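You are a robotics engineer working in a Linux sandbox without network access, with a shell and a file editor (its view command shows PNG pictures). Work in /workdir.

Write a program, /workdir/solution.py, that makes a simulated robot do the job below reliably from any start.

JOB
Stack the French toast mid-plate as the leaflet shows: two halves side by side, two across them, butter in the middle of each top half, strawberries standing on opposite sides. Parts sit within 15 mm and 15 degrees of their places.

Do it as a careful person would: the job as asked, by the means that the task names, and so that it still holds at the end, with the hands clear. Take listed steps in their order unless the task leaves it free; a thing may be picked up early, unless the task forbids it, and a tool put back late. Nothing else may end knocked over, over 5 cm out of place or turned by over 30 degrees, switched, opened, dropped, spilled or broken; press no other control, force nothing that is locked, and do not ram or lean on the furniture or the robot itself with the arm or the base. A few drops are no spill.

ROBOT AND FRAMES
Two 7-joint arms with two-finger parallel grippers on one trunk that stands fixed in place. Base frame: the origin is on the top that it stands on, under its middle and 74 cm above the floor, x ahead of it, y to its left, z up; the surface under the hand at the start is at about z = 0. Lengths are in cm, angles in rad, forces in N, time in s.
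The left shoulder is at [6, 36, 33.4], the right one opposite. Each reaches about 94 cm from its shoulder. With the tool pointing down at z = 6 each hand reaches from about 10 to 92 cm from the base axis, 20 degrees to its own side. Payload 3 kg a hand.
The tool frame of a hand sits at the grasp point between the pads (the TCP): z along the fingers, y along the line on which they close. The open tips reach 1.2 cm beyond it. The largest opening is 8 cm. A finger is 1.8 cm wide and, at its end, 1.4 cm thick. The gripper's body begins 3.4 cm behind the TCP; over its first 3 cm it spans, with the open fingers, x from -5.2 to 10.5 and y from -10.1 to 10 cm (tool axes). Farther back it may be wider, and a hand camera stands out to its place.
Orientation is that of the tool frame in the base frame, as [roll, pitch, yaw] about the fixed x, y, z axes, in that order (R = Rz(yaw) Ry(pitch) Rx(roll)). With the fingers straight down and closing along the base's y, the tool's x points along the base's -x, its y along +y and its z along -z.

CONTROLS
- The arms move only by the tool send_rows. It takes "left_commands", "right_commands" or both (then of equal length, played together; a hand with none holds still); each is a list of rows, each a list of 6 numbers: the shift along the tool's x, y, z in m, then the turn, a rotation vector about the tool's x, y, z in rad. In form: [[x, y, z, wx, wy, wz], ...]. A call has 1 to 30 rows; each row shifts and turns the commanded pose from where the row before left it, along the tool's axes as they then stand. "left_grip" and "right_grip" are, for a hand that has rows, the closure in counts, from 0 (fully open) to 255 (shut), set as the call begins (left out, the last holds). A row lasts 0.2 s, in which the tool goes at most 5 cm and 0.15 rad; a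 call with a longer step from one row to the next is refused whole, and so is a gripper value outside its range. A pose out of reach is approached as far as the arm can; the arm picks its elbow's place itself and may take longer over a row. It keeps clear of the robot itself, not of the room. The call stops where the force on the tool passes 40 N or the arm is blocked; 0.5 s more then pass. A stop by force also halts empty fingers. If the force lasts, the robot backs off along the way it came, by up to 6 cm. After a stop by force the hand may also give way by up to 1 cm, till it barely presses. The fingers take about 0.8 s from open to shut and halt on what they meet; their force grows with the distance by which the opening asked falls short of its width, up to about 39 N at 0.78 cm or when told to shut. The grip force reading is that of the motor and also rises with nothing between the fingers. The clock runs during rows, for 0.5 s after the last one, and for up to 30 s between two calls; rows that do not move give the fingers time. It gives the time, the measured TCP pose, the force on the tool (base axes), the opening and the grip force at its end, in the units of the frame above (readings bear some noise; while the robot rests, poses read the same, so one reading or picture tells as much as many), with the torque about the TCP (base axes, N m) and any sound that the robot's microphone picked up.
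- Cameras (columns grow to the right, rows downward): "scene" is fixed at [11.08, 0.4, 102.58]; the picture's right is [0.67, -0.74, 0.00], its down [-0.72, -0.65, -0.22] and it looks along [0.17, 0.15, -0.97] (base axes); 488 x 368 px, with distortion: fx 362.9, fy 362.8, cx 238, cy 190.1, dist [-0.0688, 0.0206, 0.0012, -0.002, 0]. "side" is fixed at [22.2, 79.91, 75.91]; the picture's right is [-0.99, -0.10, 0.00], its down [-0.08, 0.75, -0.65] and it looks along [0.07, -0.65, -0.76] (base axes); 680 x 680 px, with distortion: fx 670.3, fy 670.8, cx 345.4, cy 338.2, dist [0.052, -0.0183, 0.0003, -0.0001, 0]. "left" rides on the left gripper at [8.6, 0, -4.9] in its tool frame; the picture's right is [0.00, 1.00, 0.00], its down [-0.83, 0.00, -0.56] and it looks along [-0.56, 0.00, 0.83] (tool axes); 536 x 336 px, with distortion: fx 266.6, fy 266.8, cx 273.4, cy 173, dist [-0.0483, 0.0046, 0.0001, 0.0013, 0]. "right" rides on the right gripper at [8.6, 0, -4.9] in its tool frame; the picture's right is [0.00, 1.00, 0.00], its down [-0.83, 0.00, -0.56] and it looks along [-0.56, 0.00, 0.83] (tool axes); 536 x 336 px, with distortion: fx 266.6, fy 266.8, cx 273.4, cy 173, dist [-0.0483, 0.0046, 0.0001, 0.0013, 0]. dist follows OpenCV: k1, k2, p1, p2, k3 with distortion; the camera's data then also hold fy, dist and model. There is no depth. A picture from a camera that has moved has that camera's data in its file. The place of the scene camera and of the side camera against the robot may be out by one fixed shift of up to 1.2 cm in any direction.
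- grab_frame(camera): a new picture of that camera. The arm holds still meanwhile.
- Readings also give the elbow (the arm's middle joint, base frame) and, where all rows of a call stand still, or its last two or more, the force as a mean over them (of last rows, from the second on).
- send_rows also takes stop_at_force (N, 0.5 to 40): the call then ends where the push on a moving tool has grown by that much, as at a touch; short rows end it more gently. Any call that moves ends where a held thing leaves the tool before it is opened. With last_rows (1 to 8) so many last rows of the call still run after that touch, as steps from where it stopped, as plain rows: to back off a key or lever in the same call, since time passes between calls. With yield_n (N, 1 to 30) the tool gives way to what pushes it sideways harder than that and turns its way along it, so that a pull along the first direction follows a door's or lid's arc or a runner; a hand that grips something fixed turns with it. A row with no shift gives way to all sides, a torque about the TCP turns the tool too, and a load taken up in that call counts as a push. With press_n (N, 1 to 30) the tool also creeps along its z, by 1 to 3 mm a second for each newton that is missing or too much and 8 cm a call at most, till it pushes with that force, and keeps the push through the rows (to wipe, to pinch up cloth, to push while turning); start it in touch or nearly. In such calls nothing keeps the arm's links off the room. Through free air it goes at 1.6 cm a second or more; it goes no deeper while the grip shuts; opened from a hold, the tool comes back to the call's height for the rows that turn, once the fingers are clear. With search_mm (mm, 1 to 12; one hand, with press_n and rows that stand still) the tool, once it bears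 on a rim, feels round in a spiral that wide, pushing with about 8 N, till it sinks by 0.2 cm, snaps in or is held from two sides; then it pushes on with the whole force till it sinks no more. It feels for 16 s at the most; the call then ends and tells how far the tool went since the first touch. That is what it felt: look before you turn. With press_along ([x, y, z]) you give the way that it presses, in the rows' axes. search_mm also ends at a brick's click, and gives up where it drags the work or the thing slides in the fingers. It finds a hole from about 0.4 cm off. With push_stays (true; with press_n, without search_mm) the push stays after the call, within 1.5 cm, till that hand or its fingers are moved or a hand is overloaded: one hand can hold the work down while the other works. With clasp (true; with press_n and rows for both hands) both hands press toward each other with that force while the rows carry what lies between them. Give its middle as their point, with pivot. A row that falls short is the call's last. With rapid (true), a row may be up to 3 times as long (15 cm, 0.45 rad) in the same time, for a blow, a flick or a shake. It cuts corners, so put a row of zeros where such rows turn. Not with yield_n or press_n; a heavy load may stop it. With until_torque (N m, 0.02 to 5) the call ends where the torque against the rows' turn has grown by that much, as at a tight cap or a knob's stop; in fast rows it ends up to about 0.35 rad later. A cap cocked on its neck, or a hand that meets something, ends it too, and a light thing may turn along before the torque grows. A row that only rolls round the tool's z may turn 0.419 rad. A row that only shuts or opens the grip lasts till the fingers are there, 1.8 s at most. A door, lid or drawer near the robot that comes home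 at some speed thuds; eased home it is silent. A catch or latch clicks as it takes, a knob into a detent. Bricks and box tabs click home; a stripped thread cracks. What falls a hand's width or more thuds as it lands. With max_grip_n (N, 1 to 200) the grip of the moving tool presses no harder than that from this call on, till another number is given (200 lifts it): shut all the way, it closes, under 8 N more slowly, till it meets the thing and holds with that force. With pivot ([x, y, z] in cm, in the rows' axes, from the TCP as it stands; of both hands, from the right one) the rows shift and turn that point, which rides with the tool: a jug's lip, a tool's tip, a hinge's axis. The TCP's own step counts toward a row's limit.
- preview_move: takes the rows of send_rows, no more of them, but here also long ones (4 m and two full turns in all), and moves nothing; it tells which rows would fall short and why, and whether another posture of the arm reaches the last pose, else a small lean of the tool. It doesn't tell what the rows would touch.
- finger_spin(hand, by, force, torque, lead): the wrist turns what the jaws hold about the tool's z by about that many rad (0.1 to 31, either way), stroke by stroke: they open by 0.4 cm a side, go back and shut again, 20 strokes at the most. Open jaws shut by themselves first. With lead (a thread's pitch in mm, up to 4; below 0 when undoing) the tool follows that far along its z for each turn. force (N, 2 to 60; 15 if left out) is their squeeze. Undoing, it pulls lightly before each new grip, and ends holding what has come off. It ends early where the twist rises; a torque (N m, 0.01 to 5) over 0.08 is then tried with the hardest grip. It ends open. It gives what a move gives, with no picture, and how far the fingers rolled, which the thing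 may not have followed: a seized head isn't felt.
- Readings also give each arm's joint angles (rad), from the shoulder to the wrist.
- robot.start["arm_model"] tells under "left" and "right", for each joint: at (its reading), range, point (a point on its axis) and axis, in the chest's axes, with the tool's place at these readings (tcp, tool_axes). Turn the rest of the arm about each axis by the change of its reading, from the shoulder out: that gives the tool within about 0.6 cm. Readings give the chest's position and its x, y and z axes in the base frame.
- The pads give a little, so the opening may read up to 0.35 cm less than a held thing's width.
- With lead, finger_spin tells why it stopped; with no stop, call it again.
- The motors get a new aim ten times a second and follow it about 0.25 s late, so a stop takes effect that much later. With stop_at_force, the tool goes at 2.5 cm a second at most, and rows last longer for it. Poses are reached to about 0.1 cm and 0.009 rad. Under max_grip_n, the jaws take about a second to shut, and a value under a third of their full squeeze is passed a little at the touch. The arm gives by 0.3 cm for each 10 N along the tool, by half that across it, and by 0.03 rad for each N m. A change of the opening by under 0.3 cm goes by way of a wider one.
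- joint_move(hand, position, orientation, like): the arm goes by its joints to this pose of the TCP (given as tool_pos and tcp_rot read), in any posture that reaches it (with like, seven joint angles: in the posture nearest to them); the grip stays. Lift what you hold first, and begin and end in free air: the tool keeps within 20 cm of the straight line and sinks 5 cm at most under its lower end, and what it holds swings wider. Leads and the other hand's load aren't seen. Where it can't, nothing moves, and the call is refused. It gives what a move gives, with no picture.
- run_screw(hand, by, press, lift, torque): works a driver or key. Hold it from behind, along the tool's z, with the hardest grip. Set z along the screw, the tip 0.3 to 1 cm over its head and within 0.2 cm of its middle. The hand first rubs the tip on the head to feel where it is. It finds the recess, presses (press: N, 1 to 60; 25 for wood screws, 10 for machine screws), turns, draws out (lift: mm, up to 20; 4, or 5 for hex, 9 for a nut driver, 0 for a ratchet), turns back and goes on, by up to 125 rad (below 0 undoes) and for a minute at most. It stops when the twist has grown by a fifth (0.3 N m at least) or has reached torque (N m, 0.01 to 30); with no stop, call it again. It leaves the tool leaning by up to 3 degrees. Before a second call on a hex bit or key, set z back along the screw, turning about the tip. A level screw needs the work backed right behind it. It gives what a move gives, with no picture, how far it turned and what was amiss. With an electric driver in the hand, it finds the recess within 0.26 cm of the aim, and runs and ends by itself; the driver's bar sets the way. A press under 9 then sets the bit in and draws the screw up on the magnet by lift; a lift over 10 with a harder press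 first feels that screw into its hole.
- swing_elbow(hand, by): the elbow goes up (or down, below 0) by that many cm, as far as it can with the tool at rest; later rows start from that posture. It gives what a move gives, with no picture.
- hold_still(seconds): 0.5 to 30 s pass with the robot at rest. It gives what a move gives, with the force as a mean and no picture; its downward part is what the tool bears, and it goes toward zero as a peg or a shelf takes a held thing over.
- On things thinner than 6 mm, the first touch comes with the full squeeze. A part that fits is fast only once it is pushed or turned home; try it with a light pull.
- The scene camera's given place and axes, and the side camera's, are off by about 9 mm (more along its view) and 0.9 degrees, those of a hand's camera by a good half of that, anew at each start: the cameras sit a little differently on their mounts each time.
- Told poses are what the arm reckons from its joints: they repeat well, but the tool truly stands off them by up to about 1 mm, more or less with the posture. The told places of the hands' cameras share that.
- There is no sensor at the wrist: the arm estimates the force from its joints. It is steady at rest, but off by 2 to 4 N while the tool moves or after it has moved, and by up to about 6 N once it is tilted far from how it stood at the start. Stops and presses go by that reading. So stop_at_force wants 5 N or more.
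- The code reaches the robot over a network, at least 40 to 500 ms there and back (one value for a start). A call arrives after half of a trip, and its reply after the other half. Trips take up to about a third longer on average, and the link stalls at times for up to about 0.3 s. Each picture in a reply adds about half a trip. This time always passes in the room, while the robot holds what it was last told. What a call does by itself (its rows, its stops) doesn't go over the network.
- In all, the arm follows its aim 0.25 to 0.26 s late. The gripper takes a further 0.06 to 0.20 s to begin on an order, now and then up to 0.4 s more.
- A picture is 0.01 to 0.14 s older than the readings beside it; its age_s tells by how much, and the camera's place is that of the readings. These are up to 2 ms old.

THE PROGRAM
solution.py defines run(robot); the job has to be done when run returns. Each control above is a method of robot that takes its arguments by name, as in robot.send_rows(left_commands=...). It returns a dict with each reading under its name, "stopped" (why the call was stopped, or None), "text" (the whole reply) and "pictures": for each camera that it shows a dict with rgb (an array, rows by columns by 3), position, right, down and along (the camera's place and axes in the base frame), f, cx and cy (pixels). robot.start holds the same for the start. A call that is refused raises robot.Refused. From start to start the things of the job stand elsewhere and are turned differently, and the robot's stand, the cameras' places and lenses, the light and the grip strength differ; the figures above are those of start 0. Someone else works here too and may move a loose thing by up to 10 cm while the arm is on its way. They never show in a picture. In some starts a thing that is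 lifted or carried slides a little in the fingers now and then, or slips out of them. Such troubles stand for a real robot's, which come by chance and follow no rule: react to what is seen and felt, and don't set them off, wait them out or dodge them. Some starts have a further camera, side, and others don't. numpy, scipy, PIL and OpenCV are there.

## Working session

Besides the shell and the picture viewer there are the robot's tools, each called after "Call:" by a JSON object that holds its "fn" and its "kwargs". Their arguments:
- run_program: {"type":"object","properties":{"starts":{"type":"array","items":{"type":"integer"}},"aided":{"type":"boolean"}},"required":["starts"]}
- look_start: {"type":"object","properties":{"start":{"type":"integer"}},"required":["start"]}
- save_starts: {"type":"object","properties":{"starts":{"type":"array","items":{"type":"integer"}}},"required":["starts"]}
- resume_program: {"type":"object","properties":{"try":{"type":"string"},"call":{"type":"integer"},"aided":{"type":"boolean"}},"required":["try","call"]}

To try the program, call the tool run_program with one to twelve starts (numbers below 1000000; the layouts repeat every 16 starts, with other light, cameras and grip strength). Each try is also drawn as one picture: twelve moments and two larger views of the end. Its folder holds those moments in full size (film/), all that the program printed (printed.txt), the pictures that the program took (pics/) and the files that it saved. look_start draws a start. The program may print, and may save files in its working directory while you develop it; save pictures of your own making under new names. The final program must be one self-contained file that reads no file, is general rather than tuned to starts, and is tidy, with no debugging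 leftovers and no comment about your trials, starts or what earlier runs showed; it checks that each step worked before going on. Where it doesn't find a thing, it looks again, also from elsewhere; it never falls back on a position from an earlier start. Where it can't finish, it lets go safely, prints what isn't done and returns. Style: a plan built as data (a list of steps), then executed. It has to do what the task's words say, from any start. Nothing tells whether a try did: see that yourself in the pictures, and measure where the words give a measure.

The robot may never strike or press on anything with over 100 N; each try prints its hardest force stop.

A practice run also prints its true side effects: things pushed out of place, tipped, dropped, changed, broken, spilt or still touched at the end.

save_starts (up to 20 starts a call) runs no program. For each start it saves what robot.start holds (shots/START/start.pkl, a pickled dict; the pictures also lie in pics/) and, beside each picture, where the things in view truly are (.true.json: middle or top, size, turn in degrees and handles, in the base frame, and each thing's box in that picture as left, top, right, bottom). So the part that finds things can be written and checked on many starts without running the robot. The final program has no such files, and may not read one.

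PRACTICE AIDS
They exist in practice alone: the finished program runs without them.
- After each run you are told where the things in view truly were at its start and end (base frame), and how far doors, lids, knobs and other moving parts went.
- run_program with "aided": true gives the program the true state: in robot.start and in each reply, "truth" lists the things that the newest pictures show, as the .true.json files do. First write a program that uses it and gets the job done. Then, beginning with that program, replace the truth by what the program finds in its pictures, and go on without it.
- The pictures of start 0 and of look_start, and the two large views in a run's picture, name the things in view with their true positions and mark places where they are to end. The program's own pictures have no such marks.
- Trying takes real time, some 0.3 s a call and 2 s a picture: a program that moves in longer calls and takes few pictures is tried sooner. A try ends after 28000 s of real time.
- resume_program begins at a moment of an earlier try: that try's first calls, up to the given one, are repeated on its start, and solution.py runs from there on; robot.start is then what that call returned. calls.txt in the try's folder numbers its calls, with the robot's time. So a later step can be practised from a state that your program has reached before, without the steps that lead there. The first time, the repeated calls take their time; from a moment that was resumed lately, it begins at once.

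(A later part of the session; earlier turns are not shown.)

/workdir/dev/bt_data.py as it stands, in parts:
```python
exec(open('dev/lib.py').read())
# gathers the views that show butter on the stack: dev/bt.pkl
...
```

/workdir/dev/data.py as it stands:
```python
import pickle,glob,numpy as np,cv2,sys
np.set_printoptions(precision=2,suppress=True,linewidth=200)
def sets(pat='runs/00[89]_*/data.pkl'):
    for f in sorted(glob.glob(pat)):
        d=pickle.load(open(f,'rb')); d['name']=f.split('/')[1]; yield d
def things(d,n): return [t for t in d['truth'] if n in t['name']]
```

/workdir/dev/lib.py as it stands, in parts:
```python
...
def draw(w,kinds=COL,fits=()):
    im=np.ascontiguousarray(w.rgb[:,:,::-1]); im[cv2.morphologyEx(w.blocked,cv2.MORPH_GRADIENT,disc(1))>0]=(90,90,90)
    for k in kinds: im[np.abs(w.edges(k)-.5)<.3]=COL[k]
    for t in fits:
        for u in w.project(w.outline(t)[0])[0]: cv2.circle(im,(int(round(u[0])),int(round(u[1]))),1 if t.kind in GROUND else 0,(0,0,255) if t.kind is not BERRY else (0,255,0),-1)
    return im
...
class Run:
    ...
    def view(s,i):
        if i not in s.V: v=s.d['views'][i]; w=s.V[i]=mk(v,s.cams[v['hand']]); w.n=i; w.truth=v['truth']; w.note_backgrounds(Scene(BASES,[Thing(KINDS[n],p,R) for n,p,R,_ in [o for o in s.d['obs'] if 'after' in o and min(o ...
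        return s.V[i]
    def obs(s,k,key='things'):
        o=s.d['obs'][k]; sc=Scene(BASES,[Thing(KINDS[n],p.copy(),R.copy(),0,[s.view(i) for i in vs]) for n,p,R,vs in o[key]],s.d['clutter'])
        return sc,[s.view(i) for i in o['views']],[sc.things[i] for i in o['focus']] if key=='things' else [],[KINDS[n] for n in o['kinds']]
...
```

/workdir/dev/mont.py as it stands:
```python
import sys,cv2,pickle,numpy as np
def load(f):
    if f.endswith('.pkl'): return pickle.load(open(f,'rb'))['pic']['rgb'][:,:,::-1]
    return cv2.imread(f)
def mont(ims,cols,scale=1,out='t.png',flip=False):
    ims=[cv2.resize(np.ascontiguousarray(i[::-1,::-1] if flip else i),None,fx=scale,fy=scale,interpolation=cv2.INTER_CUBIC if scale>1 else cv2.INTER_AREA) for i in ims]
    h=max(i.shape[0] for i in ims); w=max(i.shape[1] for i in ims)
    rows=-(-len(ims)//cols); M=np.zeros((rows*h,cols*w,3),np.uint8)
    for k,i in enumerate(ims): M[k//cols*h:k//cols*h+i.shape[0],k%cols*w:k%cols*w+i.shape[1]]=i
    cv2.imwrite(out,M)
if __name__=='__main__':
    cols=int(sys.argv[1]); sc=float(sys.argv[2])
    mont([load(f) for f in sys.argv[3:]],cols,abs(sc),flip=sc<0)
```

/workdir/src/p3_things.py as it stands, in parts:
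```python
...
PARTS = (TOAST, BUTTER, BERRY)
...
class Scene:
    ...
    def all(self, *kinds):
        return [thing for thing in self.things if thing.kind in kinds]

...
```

Call:
{"fn": "run_program", "kwargs": {"starts": [500012,500028,610012,720012,610009,610013]}}

```text
start 500012: the program ran to its end; ended at 808 s after 521 calls; force stops 0; side effects: none; picture: runs/024_start500012/film.png
truly, at the start (base frame, cm): breakfast plate middle [31.8, -16.4, 1.1], turned -90.0 degrees; french toast half middle [36.5, 20.7, 1.6], turned -133.0 degrees; french toast half middle [34.3, 7.1, 1.6], turned -134.0 degrees; butter piece middle [17.4, -50.9, 0.8], turned -134.0 degrees; hulled strawberry middle [24.4, -30.8, 1.3], turned 180.0 degrees; french toast half middle [28.6, 12.8, 1.6], turned -136.0 degrees; french toast half middle [42.2, 15.0, 1.6], turned -137.0 degrees; butter piece middle [14.8, -26.8, 0.8], turned 2.0 degrees; hulled strawberry middle [32.1, -40.3, 3.0], turned 176.0 degrees; serving leaflet middle [62.0, -6.4, 13.3], turned -92.0 degrees; orange napkin middle [52.0, -38.6, 0.7], its own corners [[38.8, -42.5, 0.1], [64.5, -43.5, 0.1], [65.1, -30.2, 0.1], [38.9, -32.7, 0.1]], 46% lying open; striped towel middle [51.0, -62.3, 0.5], its own corners [[43.3, -48.0, 0.1], [42.4, -76.3, 0.1], [62.6, -76.4, 0.1], [60.4, -47.9, 0.1]], 48% lying open; large skillet middle [41.4, 19.9, 3.6], turned -135.0 degrees; garnish board middle [26.2, -43.0, 0.6], turned 0.0 degrees
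truly, at the end (base frame, cm): breakfast plate middle [31.8, -16.4, 1.1], turned -90.0 degrees; french toast half middle [31.9, -19.0, 3.8], turned 180.0 degrees; french toast half middle [29.1, -16.2, 1.6], turned -90.0 degrees; butter piece middle [32.2, -19.0, 5.7], turned 0.0 degrees; hulled strawberry middle [31.8, -8.5, 2.3], turned 90.0 degrees; french toast half middle [34.4, -16.3, 1.6], turned -90.0 degrees; french toast half middle [31.7, -13.5, 3.8], turned 180.0 degrees; butter piece middle [31.8, -13.7, 5.7], turned 0.0 degrees; hulled strawberry middle [31.7, -24.2, 2.3], turned 122.0 degrees; striped towel middle [50.9, -62.3, 0.5], its own corners [[43.3, -47.9, 0.1], [42.4, -76.3, 0.1], [62.6, -76.4, 0.1], [60.4, -47.9, 0.1]], 48% lying open; garnish board middle [26.4, -43.0, 0.6], turned 1.0 degrees
truly, parts that move: door lever turns from 0 (shut) to 40 (open) degrees: -0 at the start, -0 to -0 on the way, -0 at the end
Setback in the step 'set down the right top half': the toast half does not seem to be where it was
Setback in the step 'stand a strawberry on the right': stopped in row 8 (right hand): the held thing left the tool; the commanded pose is now the meas
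Setback in the step 'stand a strawberry on the left': stopped in row 19 (right hand): the held thing left the tool; the commanded pose is now the meas
The French toast is stacked.

start 500028: the program ran to its end; ended at 680 s after 452 calls; force stops 0; side effects: none; picture: runs/024_start500028/film.png
truly, at the start (base frame, cm): breakfast plate middle [31.8, -16.4, 1.1], turned -90.0 degrees; french toast half middle [36.5, 20.7, 1.6], turned -133.0 degrees; french toast half middle [34.3, 7.1, 1.6], turned -134.0 degrees; butter piece middle [17.4, -50.9, 0.8], turned -134.0 degrees; hulled strawberry middle [24.4, -30.8, 1.3], turned 180.0 degrees; french toast half middle [28.6, 12.8, 1.6], turned -136.0 degrees; french toast half middle [42.2, 15.0, 1.6], turned -137.0 degrees; butter piece middle [14.8, -26.8, 0.8], turned 2.0 degrees; hulled strawberry middle [32.1, -40.3, 3.0], turned 176.0 degrees; serving leaflet middle [62.0, -6.4, 13.3], turned -92.0 degrees; orange napkin middle [52.0, -38.6, 0.7], its own corners [[38.8, -42.5, 0.1], [64.5, -43.5, 0.1], [65.1, -30.2, 0.1], [38.9, -32.7, 0.1]], 46% lying open; striped towel middle [51.0, -62.3, 0.5], its own corners [[43.3, -48.0, 0.1], [42.4, -76.3, 0.1], [62.6, -76.4, 0.1], [60.4, -47.9, 0.1]], 48% lying open; garnish board middle [26.2, -43.0, 0.6], turned 0.0 degrees; large skillet middle [41.4, 19.9, 3.6], turned -135.0 degrees
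truly, at the end (base frame, cm): breakfast plate middle [31.8, -16.4, 1.1], turned -90.0 degrees; french toast half middle [32.0, -13.6, 3.8], turned -180.0 degrees; french toast half middle [29.2, -16.4, 1.6], turned -90.0 degrees; butter piece middle [31.9, -18.6, 5.7], turned 90.0 degrees; hulled strawberry middle [31.9, -8.5, 2.3], turned -68.0 degrees; french toast half middle [34.6, -16.5, 1.6], turned -90.0 degrees; french toast half middle [31.9, -19.1, 3.8], turned 180.0 degrees; butter piece middle [31.9, -13.7, 5.7], turned 0.0 degrees; hulled strawberry middle [32.0, -24.2, 2.3], turned 162.0 degrees; striped towel middle [50.9, -62.3, 0.5], its own corners [[43.3, -48.0, 0.1], [42.4, -76.3, 0.1], [62.6, -76.4, 0.1], [60.4, -47.9, 0.1]], 48% lying open; garnish board middle [26.5, -43.1, 0.6], turned 1.0 degrees
The French toast is stacked.

start 610012: the program ran to its end; ended at 760 s after 464 calls; force stops 0; side effects: none; picture: runs/024_start610012/film.png
truly, at the start (base frame, cm): breakfast plate middle [31.8, -16.4, 1.1], turned -90.0 degrees; french toast half middle [36.5, 20.7, 1.6], turned -133.0 degrees; french toast half middle [34.3, 7.1, 1.6], turned -134.0 degrees; butter piece middle [17.4, -50.9, 0.8], turned -134.0 degrees; hulled strawberry middle [24.4, -30.8, 1.3], turned 180.0 degrees; french toast half middle [28.6, 12.8, 1.6], turned -136.0 degrees; french toast half middle [42.2, 15.0, 1.6], turned -137.0 degrees; butter piece middle [14.8, -26.8, 0.8], turned 2.0 degrees; hulled strawberry middle [32.1, -40.3, 3.0], turned 176.0 degrees; serving leaflet middle [62.0, -6.4, 13.3], turned -92.0 degrees; garnish board middle [26.2, -43.0, 0.6], turned 0.0 degrees; orange napkin middle [52.0, -38.6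, 0.7], its own corners [[38.8, -42.5, 0.1], [64.5, -43.5, 0.1], [65.1, -30.2, 0.1], [38.9, -32.7, 0.1]], 46% lying open; large skillet middle [41.4, 19.9, 3.6], turned -135.0 degrees; striped towel middle [51.0, -62.3, 0.5], its own corners [[43.3, -48.0, 0.1], [42.4, -76.3, 0.1], [62.6, -76.4, 0.1], [60.4, -47.9, 0.1]], 48% lying open
truly, at the end (base frame, cm): breakfast plate middle [31.8, -16.4, 1.1], turned -90.0 degrees; french toast half middle [32.0, -13.7, 3.8], turned 180.0 degrees; french toast half middle [29.1, -16.3, 1.6], turned -90.0 degrees; butter piece middle [31.8, -18.3, 5.7], turned 90.0 degrees; hulled strawberry middle [31.8, -8.8, 2.3], turned 27.0 degrees; french toast half middle [34.4, -16.4, 1.6], turned -90.0 degrees; french toast half middle [31.8, -19.2, 3.8], turned 180.0 degrees; butter piece middle [31.8, -13.9, 5.7], turned -90.0 degrees; hulled strawberry middle [31.8, -24.4, 2.3], turned -14.0 degrees; striped towel middle [51.0, -62.3, 0.5], its own corners [[43.3, -48.0, 0.1], [42.4, -76.3, 0.1], [62.6, -76.4, 0.1], [60.4, -47.9, 0.1]], 48% lying open; garnish board middle [26.3, -43.0, 0.6], turned 1.0 degrees
The French toast is stacked.

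start 720012: the program ran to its end; ended at 936 s after 519 calls; force stops 0; side effects: none; picture: runs/024_start720012/film.png
truly, at the start (base frame, cm): breakfast plate middle [31.8, -16.4, 1.1], turned -90.0 degrees; french toast half middle [36.5, 20.7, 1.6], turned -133.0 degrees; french toast half middle [34.3, 7.1, 1.6], turned -134.0 degrees; butter piece middle [17.4, -50.9, 0.8], turned -134.0 degrees; hulled strawberry middle [24.4, -30.8, 1.3], turned 180.0 degrees; french toast half middle [28.6, 12.8, 1.6], turned -136.0 degrees; french toast half middle [42.2, 15.0, 1.6], turned -137.0 degrees; butter piece middle [14.8, -26.8, 0.8], turned 2.0 degrees; hulled strawberry middle [32.1, -40.3, 3.0], turned 176.0 degrees; serving leaflet middle [62.0, -6.4, 13.3], turned -92.0 degrees; orange napkin middle [52.0, -38.6, 0.7], its own corners [[38.8, -42.5, 0.1], [64.5, -43.5, 0.1], [65.1, -30.2, 0.1], [38.9, -32.7, 0.1]], 46% lying open; striped towel middle [51.0, -62.3, 0.5], its own corners [[43.3, -48.0, 0.1], [42.4, -76.3, 0.1], [62.6, -76.4, 0.1], [60.4, -47.9, 0.1]], 48% lying open; garnish board middle [26.2, -43.0, 0.6], turned 0.0 degrees; large skillet middle [41.4, 19.9, 3.6], turned -135.0 degrees
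truly, at the end (base frame, cm): breakfast plate middle [31.8, -16.4, 1.1], turned -90.0 degrees; french toast half middle [32.0, -13.8, 3.8], turned 180.0 degrees; french toast half middle [29.0, -16.4, 1.6], turned -90.0 degrees; butter piece middle [31.7, -18.6, 5.7], turned 90.0 degrees; hulled strawberry middle [31.7, -8.4, 2.3], turned 178.0 degrees; french toast half middle [34.4, -16.3, 1.6], turned -90.0 degrees; french toast half middle [31.9, -19.1, 3.8], turned -180.0 degrees; butter piece middle [31.9, -13.8, 5.7], turned -90.0 degrees; hulled strawberry middle [31.8, -24.1, 2.3], turned 167.0 degrees; striped towel middle [51.0, -62.3, 0.5], its own corners [[43.3, -48.0, 0.1], [42.4, -76.3, 0.1], [62.6, -76.4, 0.1], [60.4, -47.9, 0.1]], 48% lying open; garnish board middle [26.4, -43.0, 0.6], turned 1.0 degrees
Setback in the step 'lay butter on the left top half': the butter does not seem to be where it was
The French toast is stacked.

start 610009: the program ran to its end; ended at 638 s after 446 calls; force stops 0; side effects: none; picture: runs/024_start610009/film.png
truly, at the start (base frame, cm): breakfast plate middle [32.2, 0.3, 1.1], turned -87.0 degrees; french toast half middle [36.5, 35.7, 1.6], turned -133.0 degrees; french toast half middle [34.3, 22.1, 1.6], turned -134.0 degrees; butter piece middle [16.6, -32.6, 1.3], turned -92.0 degrees; hulled strawberry middle [21.9, -27.6, 3.0], turned 75.0 degrees; french toast half middle [28.6, 27.8, 1.6], turned -136.0 degrees; french toast half middle [42.2, 30.0, 1.6], turned -137.0 degrees; butter piece middle [32.5, -26.0, 2.0], turned 85.0 degrees; hulled strawberry middle [13.5, -7.1, 1.8], turned 53.0 degrees; large skillet middle [41.3, 34.9, 3.6], turned -135.0 degrees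; serving leaflet middle [62.3, 8.2, 13.3], turned -92.0 degrees; orange napkin middle [52.0, -23.6, 0.7], its own corners [[38.8, -27.5, 0.1], [64.5, -28.5, 0.1], [65.1, -15.2, 0.1], [38.9, -17.7, 0.1]], 46% lying open; striped towel middle [50.9, -47.3, 0.5], its own corners [[43.3, -33.0, 0.1], [42.4, -61.3, 0.1], [62.6, -61.4, 0.1], [60.4, -32.9, 0.1]], 48% lying open; garnish board middle [27.2, -27.3, 0.6], turned -11.0 degrees
truly, at the end (base frame, cm): breakfast plate middle [32.2, 0.3, 1.1], turned -87.0 degrees; french toast half middle [32.4, -2.3, 3.8], turned 180.0 degrees; french toast half middle [29.5, 0.4, 1.6], turned -90.0 degrees; butter piece middle [32.1, 3.0, 5.7], turned 89.0 degrees; hulled strawberry middle [32.2, 8.2, 2.3], turned 81.0 degrees; french toast half middle [35.0, 0.5, 1.6], turned -90.0 degrees; french toast half middle [32.3, 3.1, 3.8], turned 180.0 degrees; butter piece middle [32.1, -2.4, 5.7], turned 90.0 degrees; hulled strawberry middle [32.2, -7.4, 2.3], turned 39.0 degrees; folded yellow t-shirt middle [41.5, -80.5, 3.1], turned -89.0 degrees; folded yellow t-shirt middle [42.5, -80.0, 1.0], turned -91.0 degrees; teal t-shirt middle [13.9, -80.9, 3.3], its own corners (two of the hem, then the upper outer ends) [[18.4, -80.3, 0.3], [14.3, -79.6, 0.1], [9.2, -73.7, 0.1], [15.8, -91.1, 0.1]], the middle of its top edge [8.5, -82.3, 0.7], 21% lying open; striped towel middle [50.9, -47.3, 0.5], its own corners [[43.3, -33.0, 0.1], [42.4, -61.3, 0.1], [62.6, -61.4, 0.1], [60.4, -32.9, 0.1]], 48% lying open; large skillet middle [41.3, 34.9, 3.6], turned -135.0 degrees
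Setback in the step 'set down the far bottom half': the toast half does not seem to be where it was
Setback in the step 'lay butter on the left top half': the butter does not seem to be where it was
The French toast is stacked.

start 610013: the program ran to its end; ended at 758 s after 475 calls; force stops 0; side effects: none; picture: runs/024_start610013/film.png
truly, at the start (base frame, cm): breakfast plate middle [31.2, -16.2, 1.1], turned -94.0 degrees; french toast half middle [36.5, 20.7, 1.6], turned -133.0 degrees; french toast half middle [34.3, 7.1, 1.6], turned -134.0 degrees; butter piece middle [17.6, -49.3, 1.3], turned 98.0 degrees; hulled strawberry middle [22.7, -55.6, 1.3], turned 42.0 degrees; french toast half middle [19.4, 7.5, 1.1], turned -56.0 degrees; french toast half middle [42.2, 15.0, 1.6], turned -137.0 degrees; butter piece middle [15.6, -53.8, 0.8], turned 89.0 degrees; hulled strawberry middle [32.3, -34.8, 3.0], turned -49.0 degrees; serving leaflet middle [62.2, -6.0, 13.3], turned -92.0 degrees; garnish board middle [26.2, -43.0, 0.6], turned 0.0 degrees; orange napkin middle [52.0, -38.6, 0.7], its own corners [[38.8, -42.5, 0.1], [64.5, -43.5, 0.1], [65.1, -30.2, 0.1], [38.9, -32.7, 0.1]], 46% lying open; striped towel middle [51.0, -62.3, 0.5], its own corners [[43.3, -48.0, 0.1], [42.4, -76.3, 0.1], [62.6, -76.4, 0.1], [60.4, -47.9, 0.1]], 48% lying open; large skillet middle [41.4, 19.9, 3.6], turned -135.0 degrees
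truly, at the end (base frame, cm): breakfast plate middle [31.2, -16.2, 1.1], turned -94.0 degrees; french toast half middle [31.3, -18.9, 3.8], turned 180.0 degrees; french toast half middle [28.5, -16.2, 1.6], turned -90.0 degrees; butter piece middle [31.8, -13.5, 5.7], turned 90.0 degrees; hulled strawberry middle [31.3, -8.5, 2.3], turned -172.0 degrees; french toast half middle [31.2, -13.5, 3.8], turned 180.0 degrees; french toast half middle [34.0, -16.2, 1.6], turned -90.0 degrees; butter piece middle [31.4, -19.1, 5.7], turned -90.0 degrees; hulled strawberry middle [31.3, -24.1, 2.3], turned -157.0 degrees; striped towel middle [51.0, -62.3, 0.5], its own corners [[43.3, -48.0, 0.1], [42.4, -76.3, 0.1], [62.6, -76.4, 0.1], [60.4, -47.9, 0.1]], 48% lying open; garnish board middle [26.2, -43.0, 0.6], turned 0.0 degrees
truly, parts that move: door lever turns from 0 (shut) to 40 (open) degrees: -0 at the start, -0 to -0 on the way, -0 at the end
The French toast is stacked.
```

```bash
cd /workdir && ls runs | tail -7 && python3 dev/dig.py 024 | cut -c1-190 | head -80
```

```text
023_start70415
024_start500012
024_start500028
024_start610009
024_start610012
024_start610013
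024_start720012
== 024_start500012 cpu 108 wall 574 calls 521 pics 113
STEP set down the right top half 0
 SURPRISE confirm 0.96 [36] seen 47 unseen 1 bad 45 shift [ 0.16 -0.39 0.04] toast [42.11 15.13 1.6 ] yaw 43 tilt 0 d 0.16
 TROUBLE the toast half does not seem to be where it was
STEP lay butter on the right top half 0
 SURPRISE inspect 0.32 [65, 66] seen 96 unseen 0 bad 4 shift [ 0.44 -0.08 0.04] butter [ 31.76 -18.97 5.7 ] yaw 180 tilt 0 d 0.00
STEP stand a strawberry on the right 0
 CARRY right strawberry [ 24.4 -30.95 1.41] y75 l39 gap 5.1/3.37 -> [ 33.5 -56.5 1.41] y0 l39 tcp [ 24.7 -31.32 2.12] [ 33.22 -56.88 2.2 ]
 TROUBLE stopped in row 8 (right hand): the held thing left the tool; the commanded pose is now the measured one
 obs 47 NEW strawb [ 24.42 -31.13 1.41] yaw -172 tilt 108 d 0.09 
STEP stand a strawberry on the right 1
 CARRY right strawberry [ 24.39 -31.09 1.41] y69 l39 gap 5.1/3.36 -> [ 33.5 -56.5 1.41] y0 l39 tcp [ 24.65 -31.49 2.12] [ 33.22 -56.88 2.2 ]
STEP stand a strawberry on the left 0
 CARRY right strawberry [ 33.53 -56.6 1.41] y-152 l-30 gap 4.9/3.18 -> [ 30.5 -49. 3. ] y-120 l58 tcp [ 33.13 -56.82 2.17] [ 30.11 -49.68 2.91]
 TROUBLE stopped in row 19 (right hand): the held thing left the tool; the commanded pose is now the measured one
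 obs 59 NEW strawb [ 30.18 -59.23 1.41] yaw 114 tilt 108 d 0.08 
STEP stand a strawberry on the left 1
 CARRY right strawberry [ 30.21 -59.2 1.41] y24 l50 gap 4.9/3.18 -> [ 30.5 -49. 3. ] y120 l-38 tcp [ 29.94 -59.32 2.04] [ 30.82 -49.56 3.07]
 SURPRISE inspect 0.55 [103, 104] seen 96 unseen 0 bad 0 shift [ 0.28 -0.73 -0.04] strawb [ 30.5 -49. 3. ] yaw -150 tilt 0 d 0.00
== 024_start500028 cpu 91 wall 502 calls 452 pics 98
STEP lay butter on the right top half 0
 SURPRISE inspect 0.32 [62, 63] seen 96 unseen 0 bad 1 shift [ 0.08 0.45 -0.07] butter [ 31.88 -19.1 5.7 ] yaw -90 tilt 0 d 0.00
STEP stand a strawberry on the right 0
 CARRY right strawberry [ 24.47 -30.94 1.41] y75 l39 gap 5.1/3.36 -> [ 32. -59.5 1.41] y0 l39 tcp [ 24.77 -31.31 2.12] [ 31.72 -59.88 2.2 ]
STEP stand a strawberry on the left 0
 CARRY right strawberry [ 32.1 -59.6 1.41] y-148 l-30 gap 4.9/3.18 -> [ 30.5 -49. 3. ] y-120 l58 tcp [ 31.71 -59.84 2.17] [ 30.11 -49.68 2.91]
 SURPRISE inspect 0.56 [88, 89] seen 96 unseen 0 bad 0 shift [-0.3 -0.74 0.04] strawb [ 30.5 -49. 3. ] yaw 150 tilt 0 d 0.00
== 024_start610009 cpu 82 wall 455 calls 446 pics 98
STEP set down the far bottom half 0
 SURPRISE confirm 0.89 [19] seen 47 unseen 1 bad 42 shift [-0.15 -0.14 0.01] toast [42.2 29.94 1.6 ] yaw 43 tilt 0 d 0.15
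 TROUBLE the toast half does not seem to be where it was
STEP set down the far bottom half 1
 obs 9 DENIED toast [35.07 23.58 1.6 ] yaw 43 tilt 0 d 0.15 moved 9.55
STEP push the near bottom half home 0
 SURPRISE confirm 0.23 [28] seen 34 unseen 14 bad 0 shift [0.17 0.27 0.04] toast [28.59 0.31 1.6 ] yaw 90 tilt 0 d 0.14
STEP push the far bottom half home 0
 SURPRISE inspect 0.22 [32, 33] seen 96 unseen 0 bad 0 shift [0.24 0.19 0.08] toast [35.8 0.49 1.6 ] yaw 90 tilt 0 d 0.16
STEP lay butter on the right top half 0
 TROUBLE the left hand cannot get there in any way
STEP lay butter on the left top half 0
 CARRY left butter [ 16.59 -32.73 1.3 ] y178 l-30 gap 8.0/2.60 -> [ 24.5 -20.5 2. ] y-30 l45 tcp [ 17.97 -30.57 2.84] [ 25.49 -21.07 4.02]
STEP lay butter on the left top half 1
 SURPRISE confirm 0.71 [77] seen 48 unseen 0 bad 34 shift [ 0.12 -0.04 -0.17] butter [ 24.56 -20.6 2. ] yaw 61 tilt 0 d 0.13
 TROUBLE the butter does not seem to be where it was
STEP lay butter on the left top half 2
 SURPRISE confirm 0.73 [81] seen 48 unseen 0 bad 35 shift [ 0.08 -0.03 -0.18] butter [ 24.57 -20.6 2. ] yaw 61 tilt 0 d 0.12
== 024_start610012 cpu 90 wall 516 calls 464 pics 101
STEP push the left top half home 0
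 obs 33 fit toast [ 31.9 -14.02 3.8 ] yaw 1 tilt 0 d 0.47 moved 0.28
STEP lay butter on the right top half 0
 SURPRISE inspect 0.52 [62, 63] seen 96 unseen 0 bad 1 shift [ 0.01 0.74 -0.07] butter [ 31.76 -19.16 5.7 ] yaw -90 tilt 0 d 0.00
STEP stand a strawberry on the right 0
 CARRY left strawberry [ 24.4 -31.07 1.41] y76 l32 gap 5.1/3.36 -> [20. -2.5 1.41] y-150 l32 tcp [ 24.69 -31.49 2.16] [20.11 -2. 2.24]
STEP stand a strawberry on the left 0
 CARRY left strawberry [19.78 -2.73 1.41] y72 l-34 gap 4.9/3.21 -> [23. 0.5 1.8] y-150 l50 tcp [20.05 -2.38 2.15] [22.24 0.25 1.85]
 SURPRISE inspect 0.64 [89, 90] seen 96 unseen 0 bad 2 shift [-0.88 -0.16 -0.14] strawb [23. 0.5 1.8] yaw 121 tilt 0 d 0.00
STEP stand a strawberry on the left 1
 SURPRISE inspect 0.23 [95, 96] seen 96 unseen 0 bad 1 shift [ 0.08 -0.31 -0.02] strawb [31.76 -8.66 2.3 ] yaw -135 tilt 0 d 0.00
== 024_start610013 cpu 94 wall 535 calls 475 pics 106
STEP look over the table 0
 obs 1 NEW toast [19.47 7.22 1.1 ] yaw 124 tilt 0 d 0.47 
STEP set down the left top half 0
 SURPRISE inspect 0.25 [40, 41] seen 77 unseen 19 bad 1 shift [-0.15 0.28 -0.16] toast [19.47 7.22 1.1 ] yaw 124 tilt 0 d 0.47
STEP lay butter on the right top half 0
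 SURPRISE inspect 0.23 [64, 65] seen 96 unseen 0 bad 0 shift [0.18 0.22 0.15] butter [ 15.48 -54.14 0.8 ] yaw 1 tilt 0 d 0.40
 SURPRISE inspect 0.29 [70, 71] seen 96 unseen 0 bad 0 shift [ 0.1 -0.4 0.01] butter [ 31.28 -18.86 5.7 ] yaw 180 tilt 0 d 0.00
STEP lay butter on the left top half 0
 SURPRISE inspect 0.26 [74, 75] seen 96 unseen 0 bad 0 shift [ 0.01 -0.07 0.37] butter [ 17.56 -49.37 0.8 ] yaw 9 tilt 0 d 0.34
 SURPRISE confirm 0.26 [79] seen 48 unseen 0 bad 0 shift [0.05 0.02 0.37] butter [ 17.56 -49.4 0.8 ] yaw 10 tilt 0 d 0.33
 SURPRISE inspect 0.40 [80, 81] seen 96 unseen 0 bad 0 shift [ 0.55 -0.14 -0.1 ] butter [ 31.28 -13.46 5.7 ] yaw -0 tilt 0 d 0.00
STEP stand a strawberry on the right 0
 SURPRISE inspect 0.25 [88, 89] seen 95 unseen 1 bad 0 shift [ 0.09 -0.35 0.03] strawb [ 31.28 -23.96 2.3 ] yaw -105 tilt 0 d 0.00
STEP stand a strawberry on the left 0
 CARRY right strawberry [ 22.74 -55.67 1.41] y100 l-30 gap 4.9/3.18 -> [ 30.5 -49. 3. ] y-120 l58 tcp [ 22.66 -55.22 2.17] [ 30.11 -49.68 2.91]
 SURPRISE inspect 0.51 [96, 97] seen 96 unseen 0 bad 0 shift [-0.27 -0.67 0.03] strawb [ 30.5 -49. 3. ] yaw 150 tilt 0 d 0.00
== 024_start720012 cpu 106 wall 614 calls 519 pics 108
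STEP push the near bottom half home 0
 SURPRISE confirm 0.23 [24] seen 48 unseen 0 bad 11 shift [-0.04 -0.03 0.04] toast [ 28.06 -16.36 1.6 ] yaw 90 tilt 0 d 0.12
STEP lay butter on the right top half 0
 SURPRISE inspect 0.24 [62, 63] seen 96 unseen 0 bad 5 shift [-0.09 0.32 -0.06] butter [ 31.76 -19.09 5.7 ] yaw -90 tilt 0 d 0.00
```

```bash
cd /workdir && for r in 024_start610012 024_start500028; do awk '/STEP lay butter on the right/{f=1} f' runs/$r/log.txt | grep -E "CARRY|fit board|fit butter|STEP|stop_at|_grip': [1-9]" | cut -c1-200 | head -34; echo; done
```

```text
STEP lay butter on the right top half 0 cpu 39 wall 237
  obs 34 fit board [ 26.22 -43.03   0.6 ] yaw 180 tilt 0 d 0.24 moved 0.06
  obs 35 fit butter [ 17.43 -50.89   0.8 ] yaw 47 tilt 0 d 0.12 moved 0.25
   # 267 t392 send_ r 1 {'right_grip': 76} [ 21.54 -58.01   9.25] y-133 l45 F [-0.4  1.3  2.7] gap 5.5 sq 0.1 
   # 272 t397 send_ r 9 {'stop_at_force': 7} [ 17.54 -52.33   1.75] y-134 l45 F [-0.7 -0.2  2.7] gap 5.62 sq 0.1 
  CARRY right butter [ 17.43 -50.89   0.8 ] y-133 l45 gap 5.6/2.60 -> [ 31.76 -19.16   5.7 ] y90 l45 tcp [ 17.51 -52.26   1.73] [ 31.76 -18.22   6.71]
   # 273 t400 send_ r 1 {'right_grip': 255} [ 17.53 -52.32   1.74] y-134 l45 F [-0.7 -0.6  3.7] gap 2.45 sq 5.7 
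   # 276 t414 send_ r 14 {'stop_at_force': 6} [ 31.8  -18.19   6.78] y90 l45 F [-2.3  1.4  0.6] gap 2.45 sq 5.5 
   # 277 t415 send_ r 1 {'right_grip': 158} [ 31.79 -18.19   6.77] y90 l45 F [-2.5  0.1  0.7] gap 3.05 sq 0.1 
  obs 37 fit butter [ 31.82 -18.32   5.7 ] yaw -90 tilt 0 d 0.18 moved 0.84
STEP lay butter on the left top half 0 cpu 54 wall 299
  obs 39 fit butter [ 14.81 -26.97   0.8 ] yaw 3 tilt 0 d 0.14 moved 0.12
   # 308 t478 send_ r 1 {'right_grip': 140} [ 17.34 -22.53   9.24] y93 l50 F [-2.5 -0.1  0.4] gap 3.8 sq 0.1 
   # 320 t499 send_ l 9 {'stop_at_force': 7} [ 15.84 -24.78   1.82] y3 l32 F [-1.1  0.   0.8] gap 7.97 sq 0.1 
  CARRY left butter [ 14.81 -26.97   0.8 ] y3 l32 gap 8.0/2.60 -> [ 31.76 -13.76   5.7 ] y-90 l32 tcp [ 15.86 -24.71   1.74] [ 31.76 -14.92   6.72]
   # 321 t504 send_ l 1 {'left_grip': 255} [ 15.81 -24.69   1.82] y3 l32 F [ 1.1 -0.6  1.8] gap 2.48 sq 4.9 
   # 323 t513 send_ l 15 {'stop_at_force': 6} [ 31.74 -15.01   6.71] y-90 l32 F [-0.4  0.6 -0.9] gap 2.48 sq 4.1 
   # 324 t514 send_ l 1 {'left_grip': 157} [ 31.73 -15.     6.7 ] y-90 l32 F [-0.6  0.6 -1.1] gap 3.08 sq 0.0 
  obs 41 fit butter [ 31.72 -13.99   5.7 ] yaw -91 tilt 0 d 0.14 moved 0.24
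STEP stand a strawberry on the right 0 cpu 63 wall 355
  obs 42 fit board [ 26.22 -43.02   0.6 ] yaw -0 tilt 0 d 0.25 moved 0.02
   # 343 t546 send_ l 1 {'left_grip': 94} [ 26.74 -31.51   9.7 ] y76 l32 F [ 0.9 -0.2 -0.9] gap 5.0 sq 0.1 
   # 348 t550 send_ l 9 {'stop_at_force': 7} [ 24.61 -31.53   2.14] y76 l32 F [ 2.6  0.7 -1.5] gap 5.0 sq 0.1 
  CARRY left strawberry [ 24.4  -31.07   1.41] y76 l32 gap 5.1/3.36 -> [20.   -2.5   1.41] y-150 l32 tcp [ 24.69 -31.49   2.16] [20.11 -2.    2.24]
   # 349 t553 send_ l 1 {'left_grip': 255} [ 24.64 -31.51   2.23] y76 l32 F [ 1.9  0.1 -2.3] gap 3.25 sq 3.0 
   # 352 t567 send_ l 15 {'stop_at_force': 6} [20.09 -2.08  2.25] y-150 l32 F [ 0.2  1.4 -1.4] gap 3.25 sq 3.1 
   # 353 t569 send_ l 1 {'left_grip': 132} [20.09 -2.09  2.28] y-150 l32 F [-0.1  1.7 -1.3] gap 3.88 sq 0.1 
STEP stand a strawberry on the right 1 cpu 71 wall 396
  obs 46 fit board [ 26.29 -43.05   0.6 ] yaw 1 tilt 0 d 0.27 moved 0.08
   # 373 t607 send_ l 1 {'left_grip': 99} [ 31.97 -40.32  10.36] y105 l8 F [ 2.   1.5 -2.1] gap 5.03 sq 0.1 
   # 378 t612 send_ l 9 {'stop_at_force': 7} [ 32.11 -40.33   2.81] y105 l8 F [ 0.3  1.2 -2. ] gap 4.8 sq 0.1 
  CARRY left strawberry [ 32.08 -40.41   3.  ] y105 l8 gap 4.9/3.18 -> [ 31.76 -24.26   2.3 ] y-86 l8 tcp [ 32.05 -40.33   2.79] [ 31.77 -24.34   2.17]
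   # 379 t616 send_ l 1 {'left_grip': 255} [ 32.13 -40.32   2.8 ] y105 l8 F [ 0.3  0.9 -1.5] gap 3.08 sq 5.2 
   # 382 t627 send_ l 14 {'stop_at_force': 6} [ 31.79 -24.32   2.16] y-85 l8 F [-1.  -0.2 -1.4] gap 3.08 sq 4.6 

STEP lay butter on the right top half 0 cpu 42 wall 244
  obs 34 fit board [ 26.21 -43.06   0.6 ] yaw 180 tilt 0 d 0.17 moved 0.04
  obs 35 fit butter [ 17.35 -51.02   0.8 ] yaw 48 tilt 0 d 0.23 moved 0.09
   # 267 t370 send_ r 1 {'right_grip': 76} [ 21.65 -58.03   9.32] y-131 l45 F [-0.1  0.5  1.1] gap 5.5 sq 0.0 
   # 272 t375 send_ r 9 {'stop_at_force': 7} [ 17.65 -52.27   1.78] y-131 l45 F [ 0.3 -0.8  2.1] gap 5.59 sq 0.0 
  CARRY right butter [ 17.35 -51.02   0.8 ] y-132 l45 gap 5.6/2.60 -> [ 31.88 -19.1    5.7 ] y90 l45 tcp [ 17.59 -52.26   1.73] [ 31.88 -18.34   6.71]
   # 273 t378 send_ r 1 {'right_grip': 255} [ 17.69 -52.27   1.76] y-132 l45 F [ 0.2 -0.5  1.8] gap 2.46 sq 5.6 
   # 276 t392 send_ r 15 {'stop_at_force': 6} [ 31.94 -18.38   6.64] y90 l45 F [-0.7  2.2  0.1] gap 2.46 sq 6.0 
   # 277 t393 send_ r 1 {'right_grip': 157} [ 31.94 -18.38   6.64] y90 l45 F [-1.   2.4 -0.7] gap 3.06 sq 0.1 
  obs 37 fit butter [ 31.97 -18.64   5.7 ] yaw 1 tilt 0 d 0.19 moved 0.47
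STEP lay butter on the left top half 0 cpu 55 wall 299
  obs 39 fit butter [ 14.86 -26.83   0.8 ] yaw 1 tilt 0 d 0.11 moved 0.03
   # 308 t453 send_ r 1 {'right_grip': 140} [ 17.47 -22.68   9.19] y91 l50 F [ 1.1  2.6 -1.1] gap 3.5 sq 0.1 
   # 313 t457 send_ r 10 {'stop_at_force': 7} [ 14.83 -25.69   1.69] y91 l50 F [ 0.3  2.7 -0.2] gap 3.61 sq 0.1 
  CARRY right butter [ 14.86 -26.83   0.8 ] y91 l50 gap 3.6/2.60 -> [ 31.88 -13.7    5.7 ] y90 l50 tcp [ 14.84 -25.69   1.71] [ 31.88 -12.56   6.69]
   # 314 t459 send_ r 1 {'right_grip': 255} [ 14.83 -25.68   1.7 ] y91 l50 F [-0.3  2.8 -0.1] gap 2.46 sq 6.1 
   # 316 t466 send_ r 14 {'stop_at_force': 6} [ 31.87 -12.58   6.62] y90 l50 F [-0.6  1.4 -1.3] gap 2.46 sq 6.2 
   # 317 t467 send_ r 1 {'right_grip': 157} [ 31.87 -12.58   6.62] y90 l50 F [-0.6  1.4 -1.5] gap 3.06 sq 0.0 
  obs 41 fit butter [ 31.9  -13.72   5.7 ] yaw -1 tilt 0 d 0.09 moved 0.03
STEP stand a strawberry on the right 0 cpu 62 wall 344
  obs 42 fit board [ 26.27 -43.09   0.6 ] yaw 0 tilt 0 d 0.24 moved 0.07
   # 336 t494 send_ r 1 {'right_grip': 94} [ 28.7  -30.3    9.59] y75 l39 F [-0.3  1.3 -0.6] gap 4.99 sq 0.1 
   # 341 t498 send_ r 9 {'stop_at_force': 7} [ 24.75 -31.34   2.05] y75 l39 F [ 0.1  0.1 -1. ] gap 4.99 sq 0.1 
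  CARRY right strawberry [ 24.47 -30.94   1.41] y75 l39 gap 5.1/3.36 -> [ 32.   -59.5    1.41] y0 l39 tcp [ 24.77 -31.31   2.12] [ 31.72 -59.88   2.2 ]
   # 342 t500 send_ r 1 {'right_grip': 255} [ 24.74 -31.35   2.04] y75 l39 F [-0.1 -0.2 -0.8] gap 3.27 sq 5.3 
   # 344 t509 send_ r 15 {'stop_at_force': 6} [ 31.67 -59.86   2.24] y-0 l39 F [ 0.  -1.1  1.8] gap 3.27 sq 4.9 
   # 345 t510 send_ r 1 {'right_grip': 132} [ 31.68 -59.86   2.23] y-0 l39 F [ 0.3 -1.3  2. ] gap 3.86 sq 0.0 
STEP stand a strawberry on the right 1 cpu 71 wall 378
  obs 46 fit board [ 26.41 -43.09   0.6 ] yaw 1 tilt 0 d 0.16 moved 0.14
   # 366 t540 send_ r 1 {'right_grip': 101} [ 34.3  -40.51  10.49] y120 l-24 F [ 1.3 -1.1  1.3] gap 4.85 sq 0.2 
   # 371 t544 send_ r 8 {'stop_at_force': 7} [ 32.27 -40.48   3.03] y120 l-24 F [ 0.9 -1.4  1.7] gap 4.85 sq 0.1 
  CARRY right strawberry [ 32.16 -40.33   3.  ] y120 l-24 gap 4.8/3.14 -> [ 31.88 -24.2    2.3 ] y105 l-24 tcp [ 32.29 -40.54   2.91] [ 31.94 -24.44   2.29]
   # 372 t546 send_ r 1 {'right_grip': 255} [ 32.28 -40.49   3.  ] y120 l-24 F [ 0.9 -1.3  1.6] gap 3.1 sq 5.4 
   # 374 t554 send_ r 14 {'stop_at_force': 6} [ 32.05 -24.36   2.29] y105 l-24 F [ 1.4 -1.3  2.4] gap 3.08 sq 4.8 STOP stopped in row 14 (right hand): the force on the tool changed by as much as was a
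```

```bash
cd /workdir && cat > dev/t_v.py <<'E'
exec(open('dev/lib.py').read())
# t_v.py RUN:obs[:view,view] ... : views with masks and the scene after that observation
ims=[]
for a in sys.argv[1:]:
    n,k,*vs=a.split(':'); r=Run(n); sc,V,_,_=r.obs(int(k),'after')
    for w in [r.view(int(i)) for i in vs[0].split(',')] if vs else V:
        ims.append(np.ascontiguousarray(draw(w,kinds=PARTS,fits=sc.all(*PARTS))[::-1,::-1])); cv2.putText(ims[-1],f'{n} v{w.n}',(3,14),0,.5,(255,255,255))
mont(ims,2 if len(ims)<5 else 3,1.5 if len(ims)<5 else 1)
E
grep -n -B3 -A3 "SURPRISE confirm 0.71" runs/024_start610009/log.txt | cut -c1-170; grep "obs 4[0-9]" runs/024_start610009/log.txt | cut -c1-100; python3 dev/t_v.py 024_start610009:43:76,77 024_start610012:33
```

```text
366-   # surprise confirm 0.05 [76] seen 48 unseen 0 bad 0 shift [-0.01  0.05  0.05] butter [ 24.56 -20.6    2.  ] yaw 61 tilt 0 d 0.13
367-   # 350 t490 send_ l 3  [ 24.56 -20.57   5.54] y-29 l0 F [-2.1 -2.2 -0.9] gap 4.28 sq 0.1 
368-   view 77 left call 351
369:  SURPRISE confirm 0.71 [77] seen 48 unseen 0 bad 34 shift [ 0.12 -0.04 -0.17] butter [ 24.56 -20.6    2.  ] yaw 61 tilt 0 d 0.13
370-  TROUBLE the butter does not seem to be where it was
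371-PRINT Setback in the step 'lay butter on the left top half': the butter does not seem to be where it was
372-   # 352 t491 send_ l 4  [ 24.52 -20.56   8.02] y-29 l0 F [-1.6 -0.6 -1.8] gap 4.28 sq 0.1 
  obs 40 fit board [ 27.15 -27.42   0.6 ] yaw 169 tilt 0 d 0.28 moved 0.09
  obs 41 fit butter [ 16.59 -32.73   1.3 ] yaw 88 tilt 90 d 0.15 moved 0.09
  obs 41 fit strawb [ 21.97 -27.63   3.  ] yaw -20 tilt 0 d 0.16 moved 0.08
  obs 42 fit board [ 27.13 -27.38   0.6 ] yaw -11 tilt 0 d 0.24 moved 0.05
  obs 43 fit strawb [ 21.95 -27.67   3.  ] yaw -1 tilt 0 d 0.17 moved 0.04
  obs 43 fit butter [ 24.56 -20.6    2.  ] yaw 61 tilt 0 d 0.13 moved 0.11
  obs 44 fit board [ 27.1  -27.31   0.6 ] yaw -11 tilt 0 d 0.22 moved 0.08
  obs 45 fit strawb [ 21.94 -27.71   3.  ] yaw -1 tilt 0 d 0.16 moved 0.04
  obs 45 fit butter [ 24.57 -20.6    2.  ] yaw 61 tilt 0 d 0.12 moved 0.01
  obs 47 fit butter [32.17  2.87  5.7 ] yaw -0 tilt 0 d 0.13 moved 0.16
  obs 49 fit strawb [13.53 -7.2   1.8 ] yaw 29 tilt 0 d 0.18 moved 0.09
```

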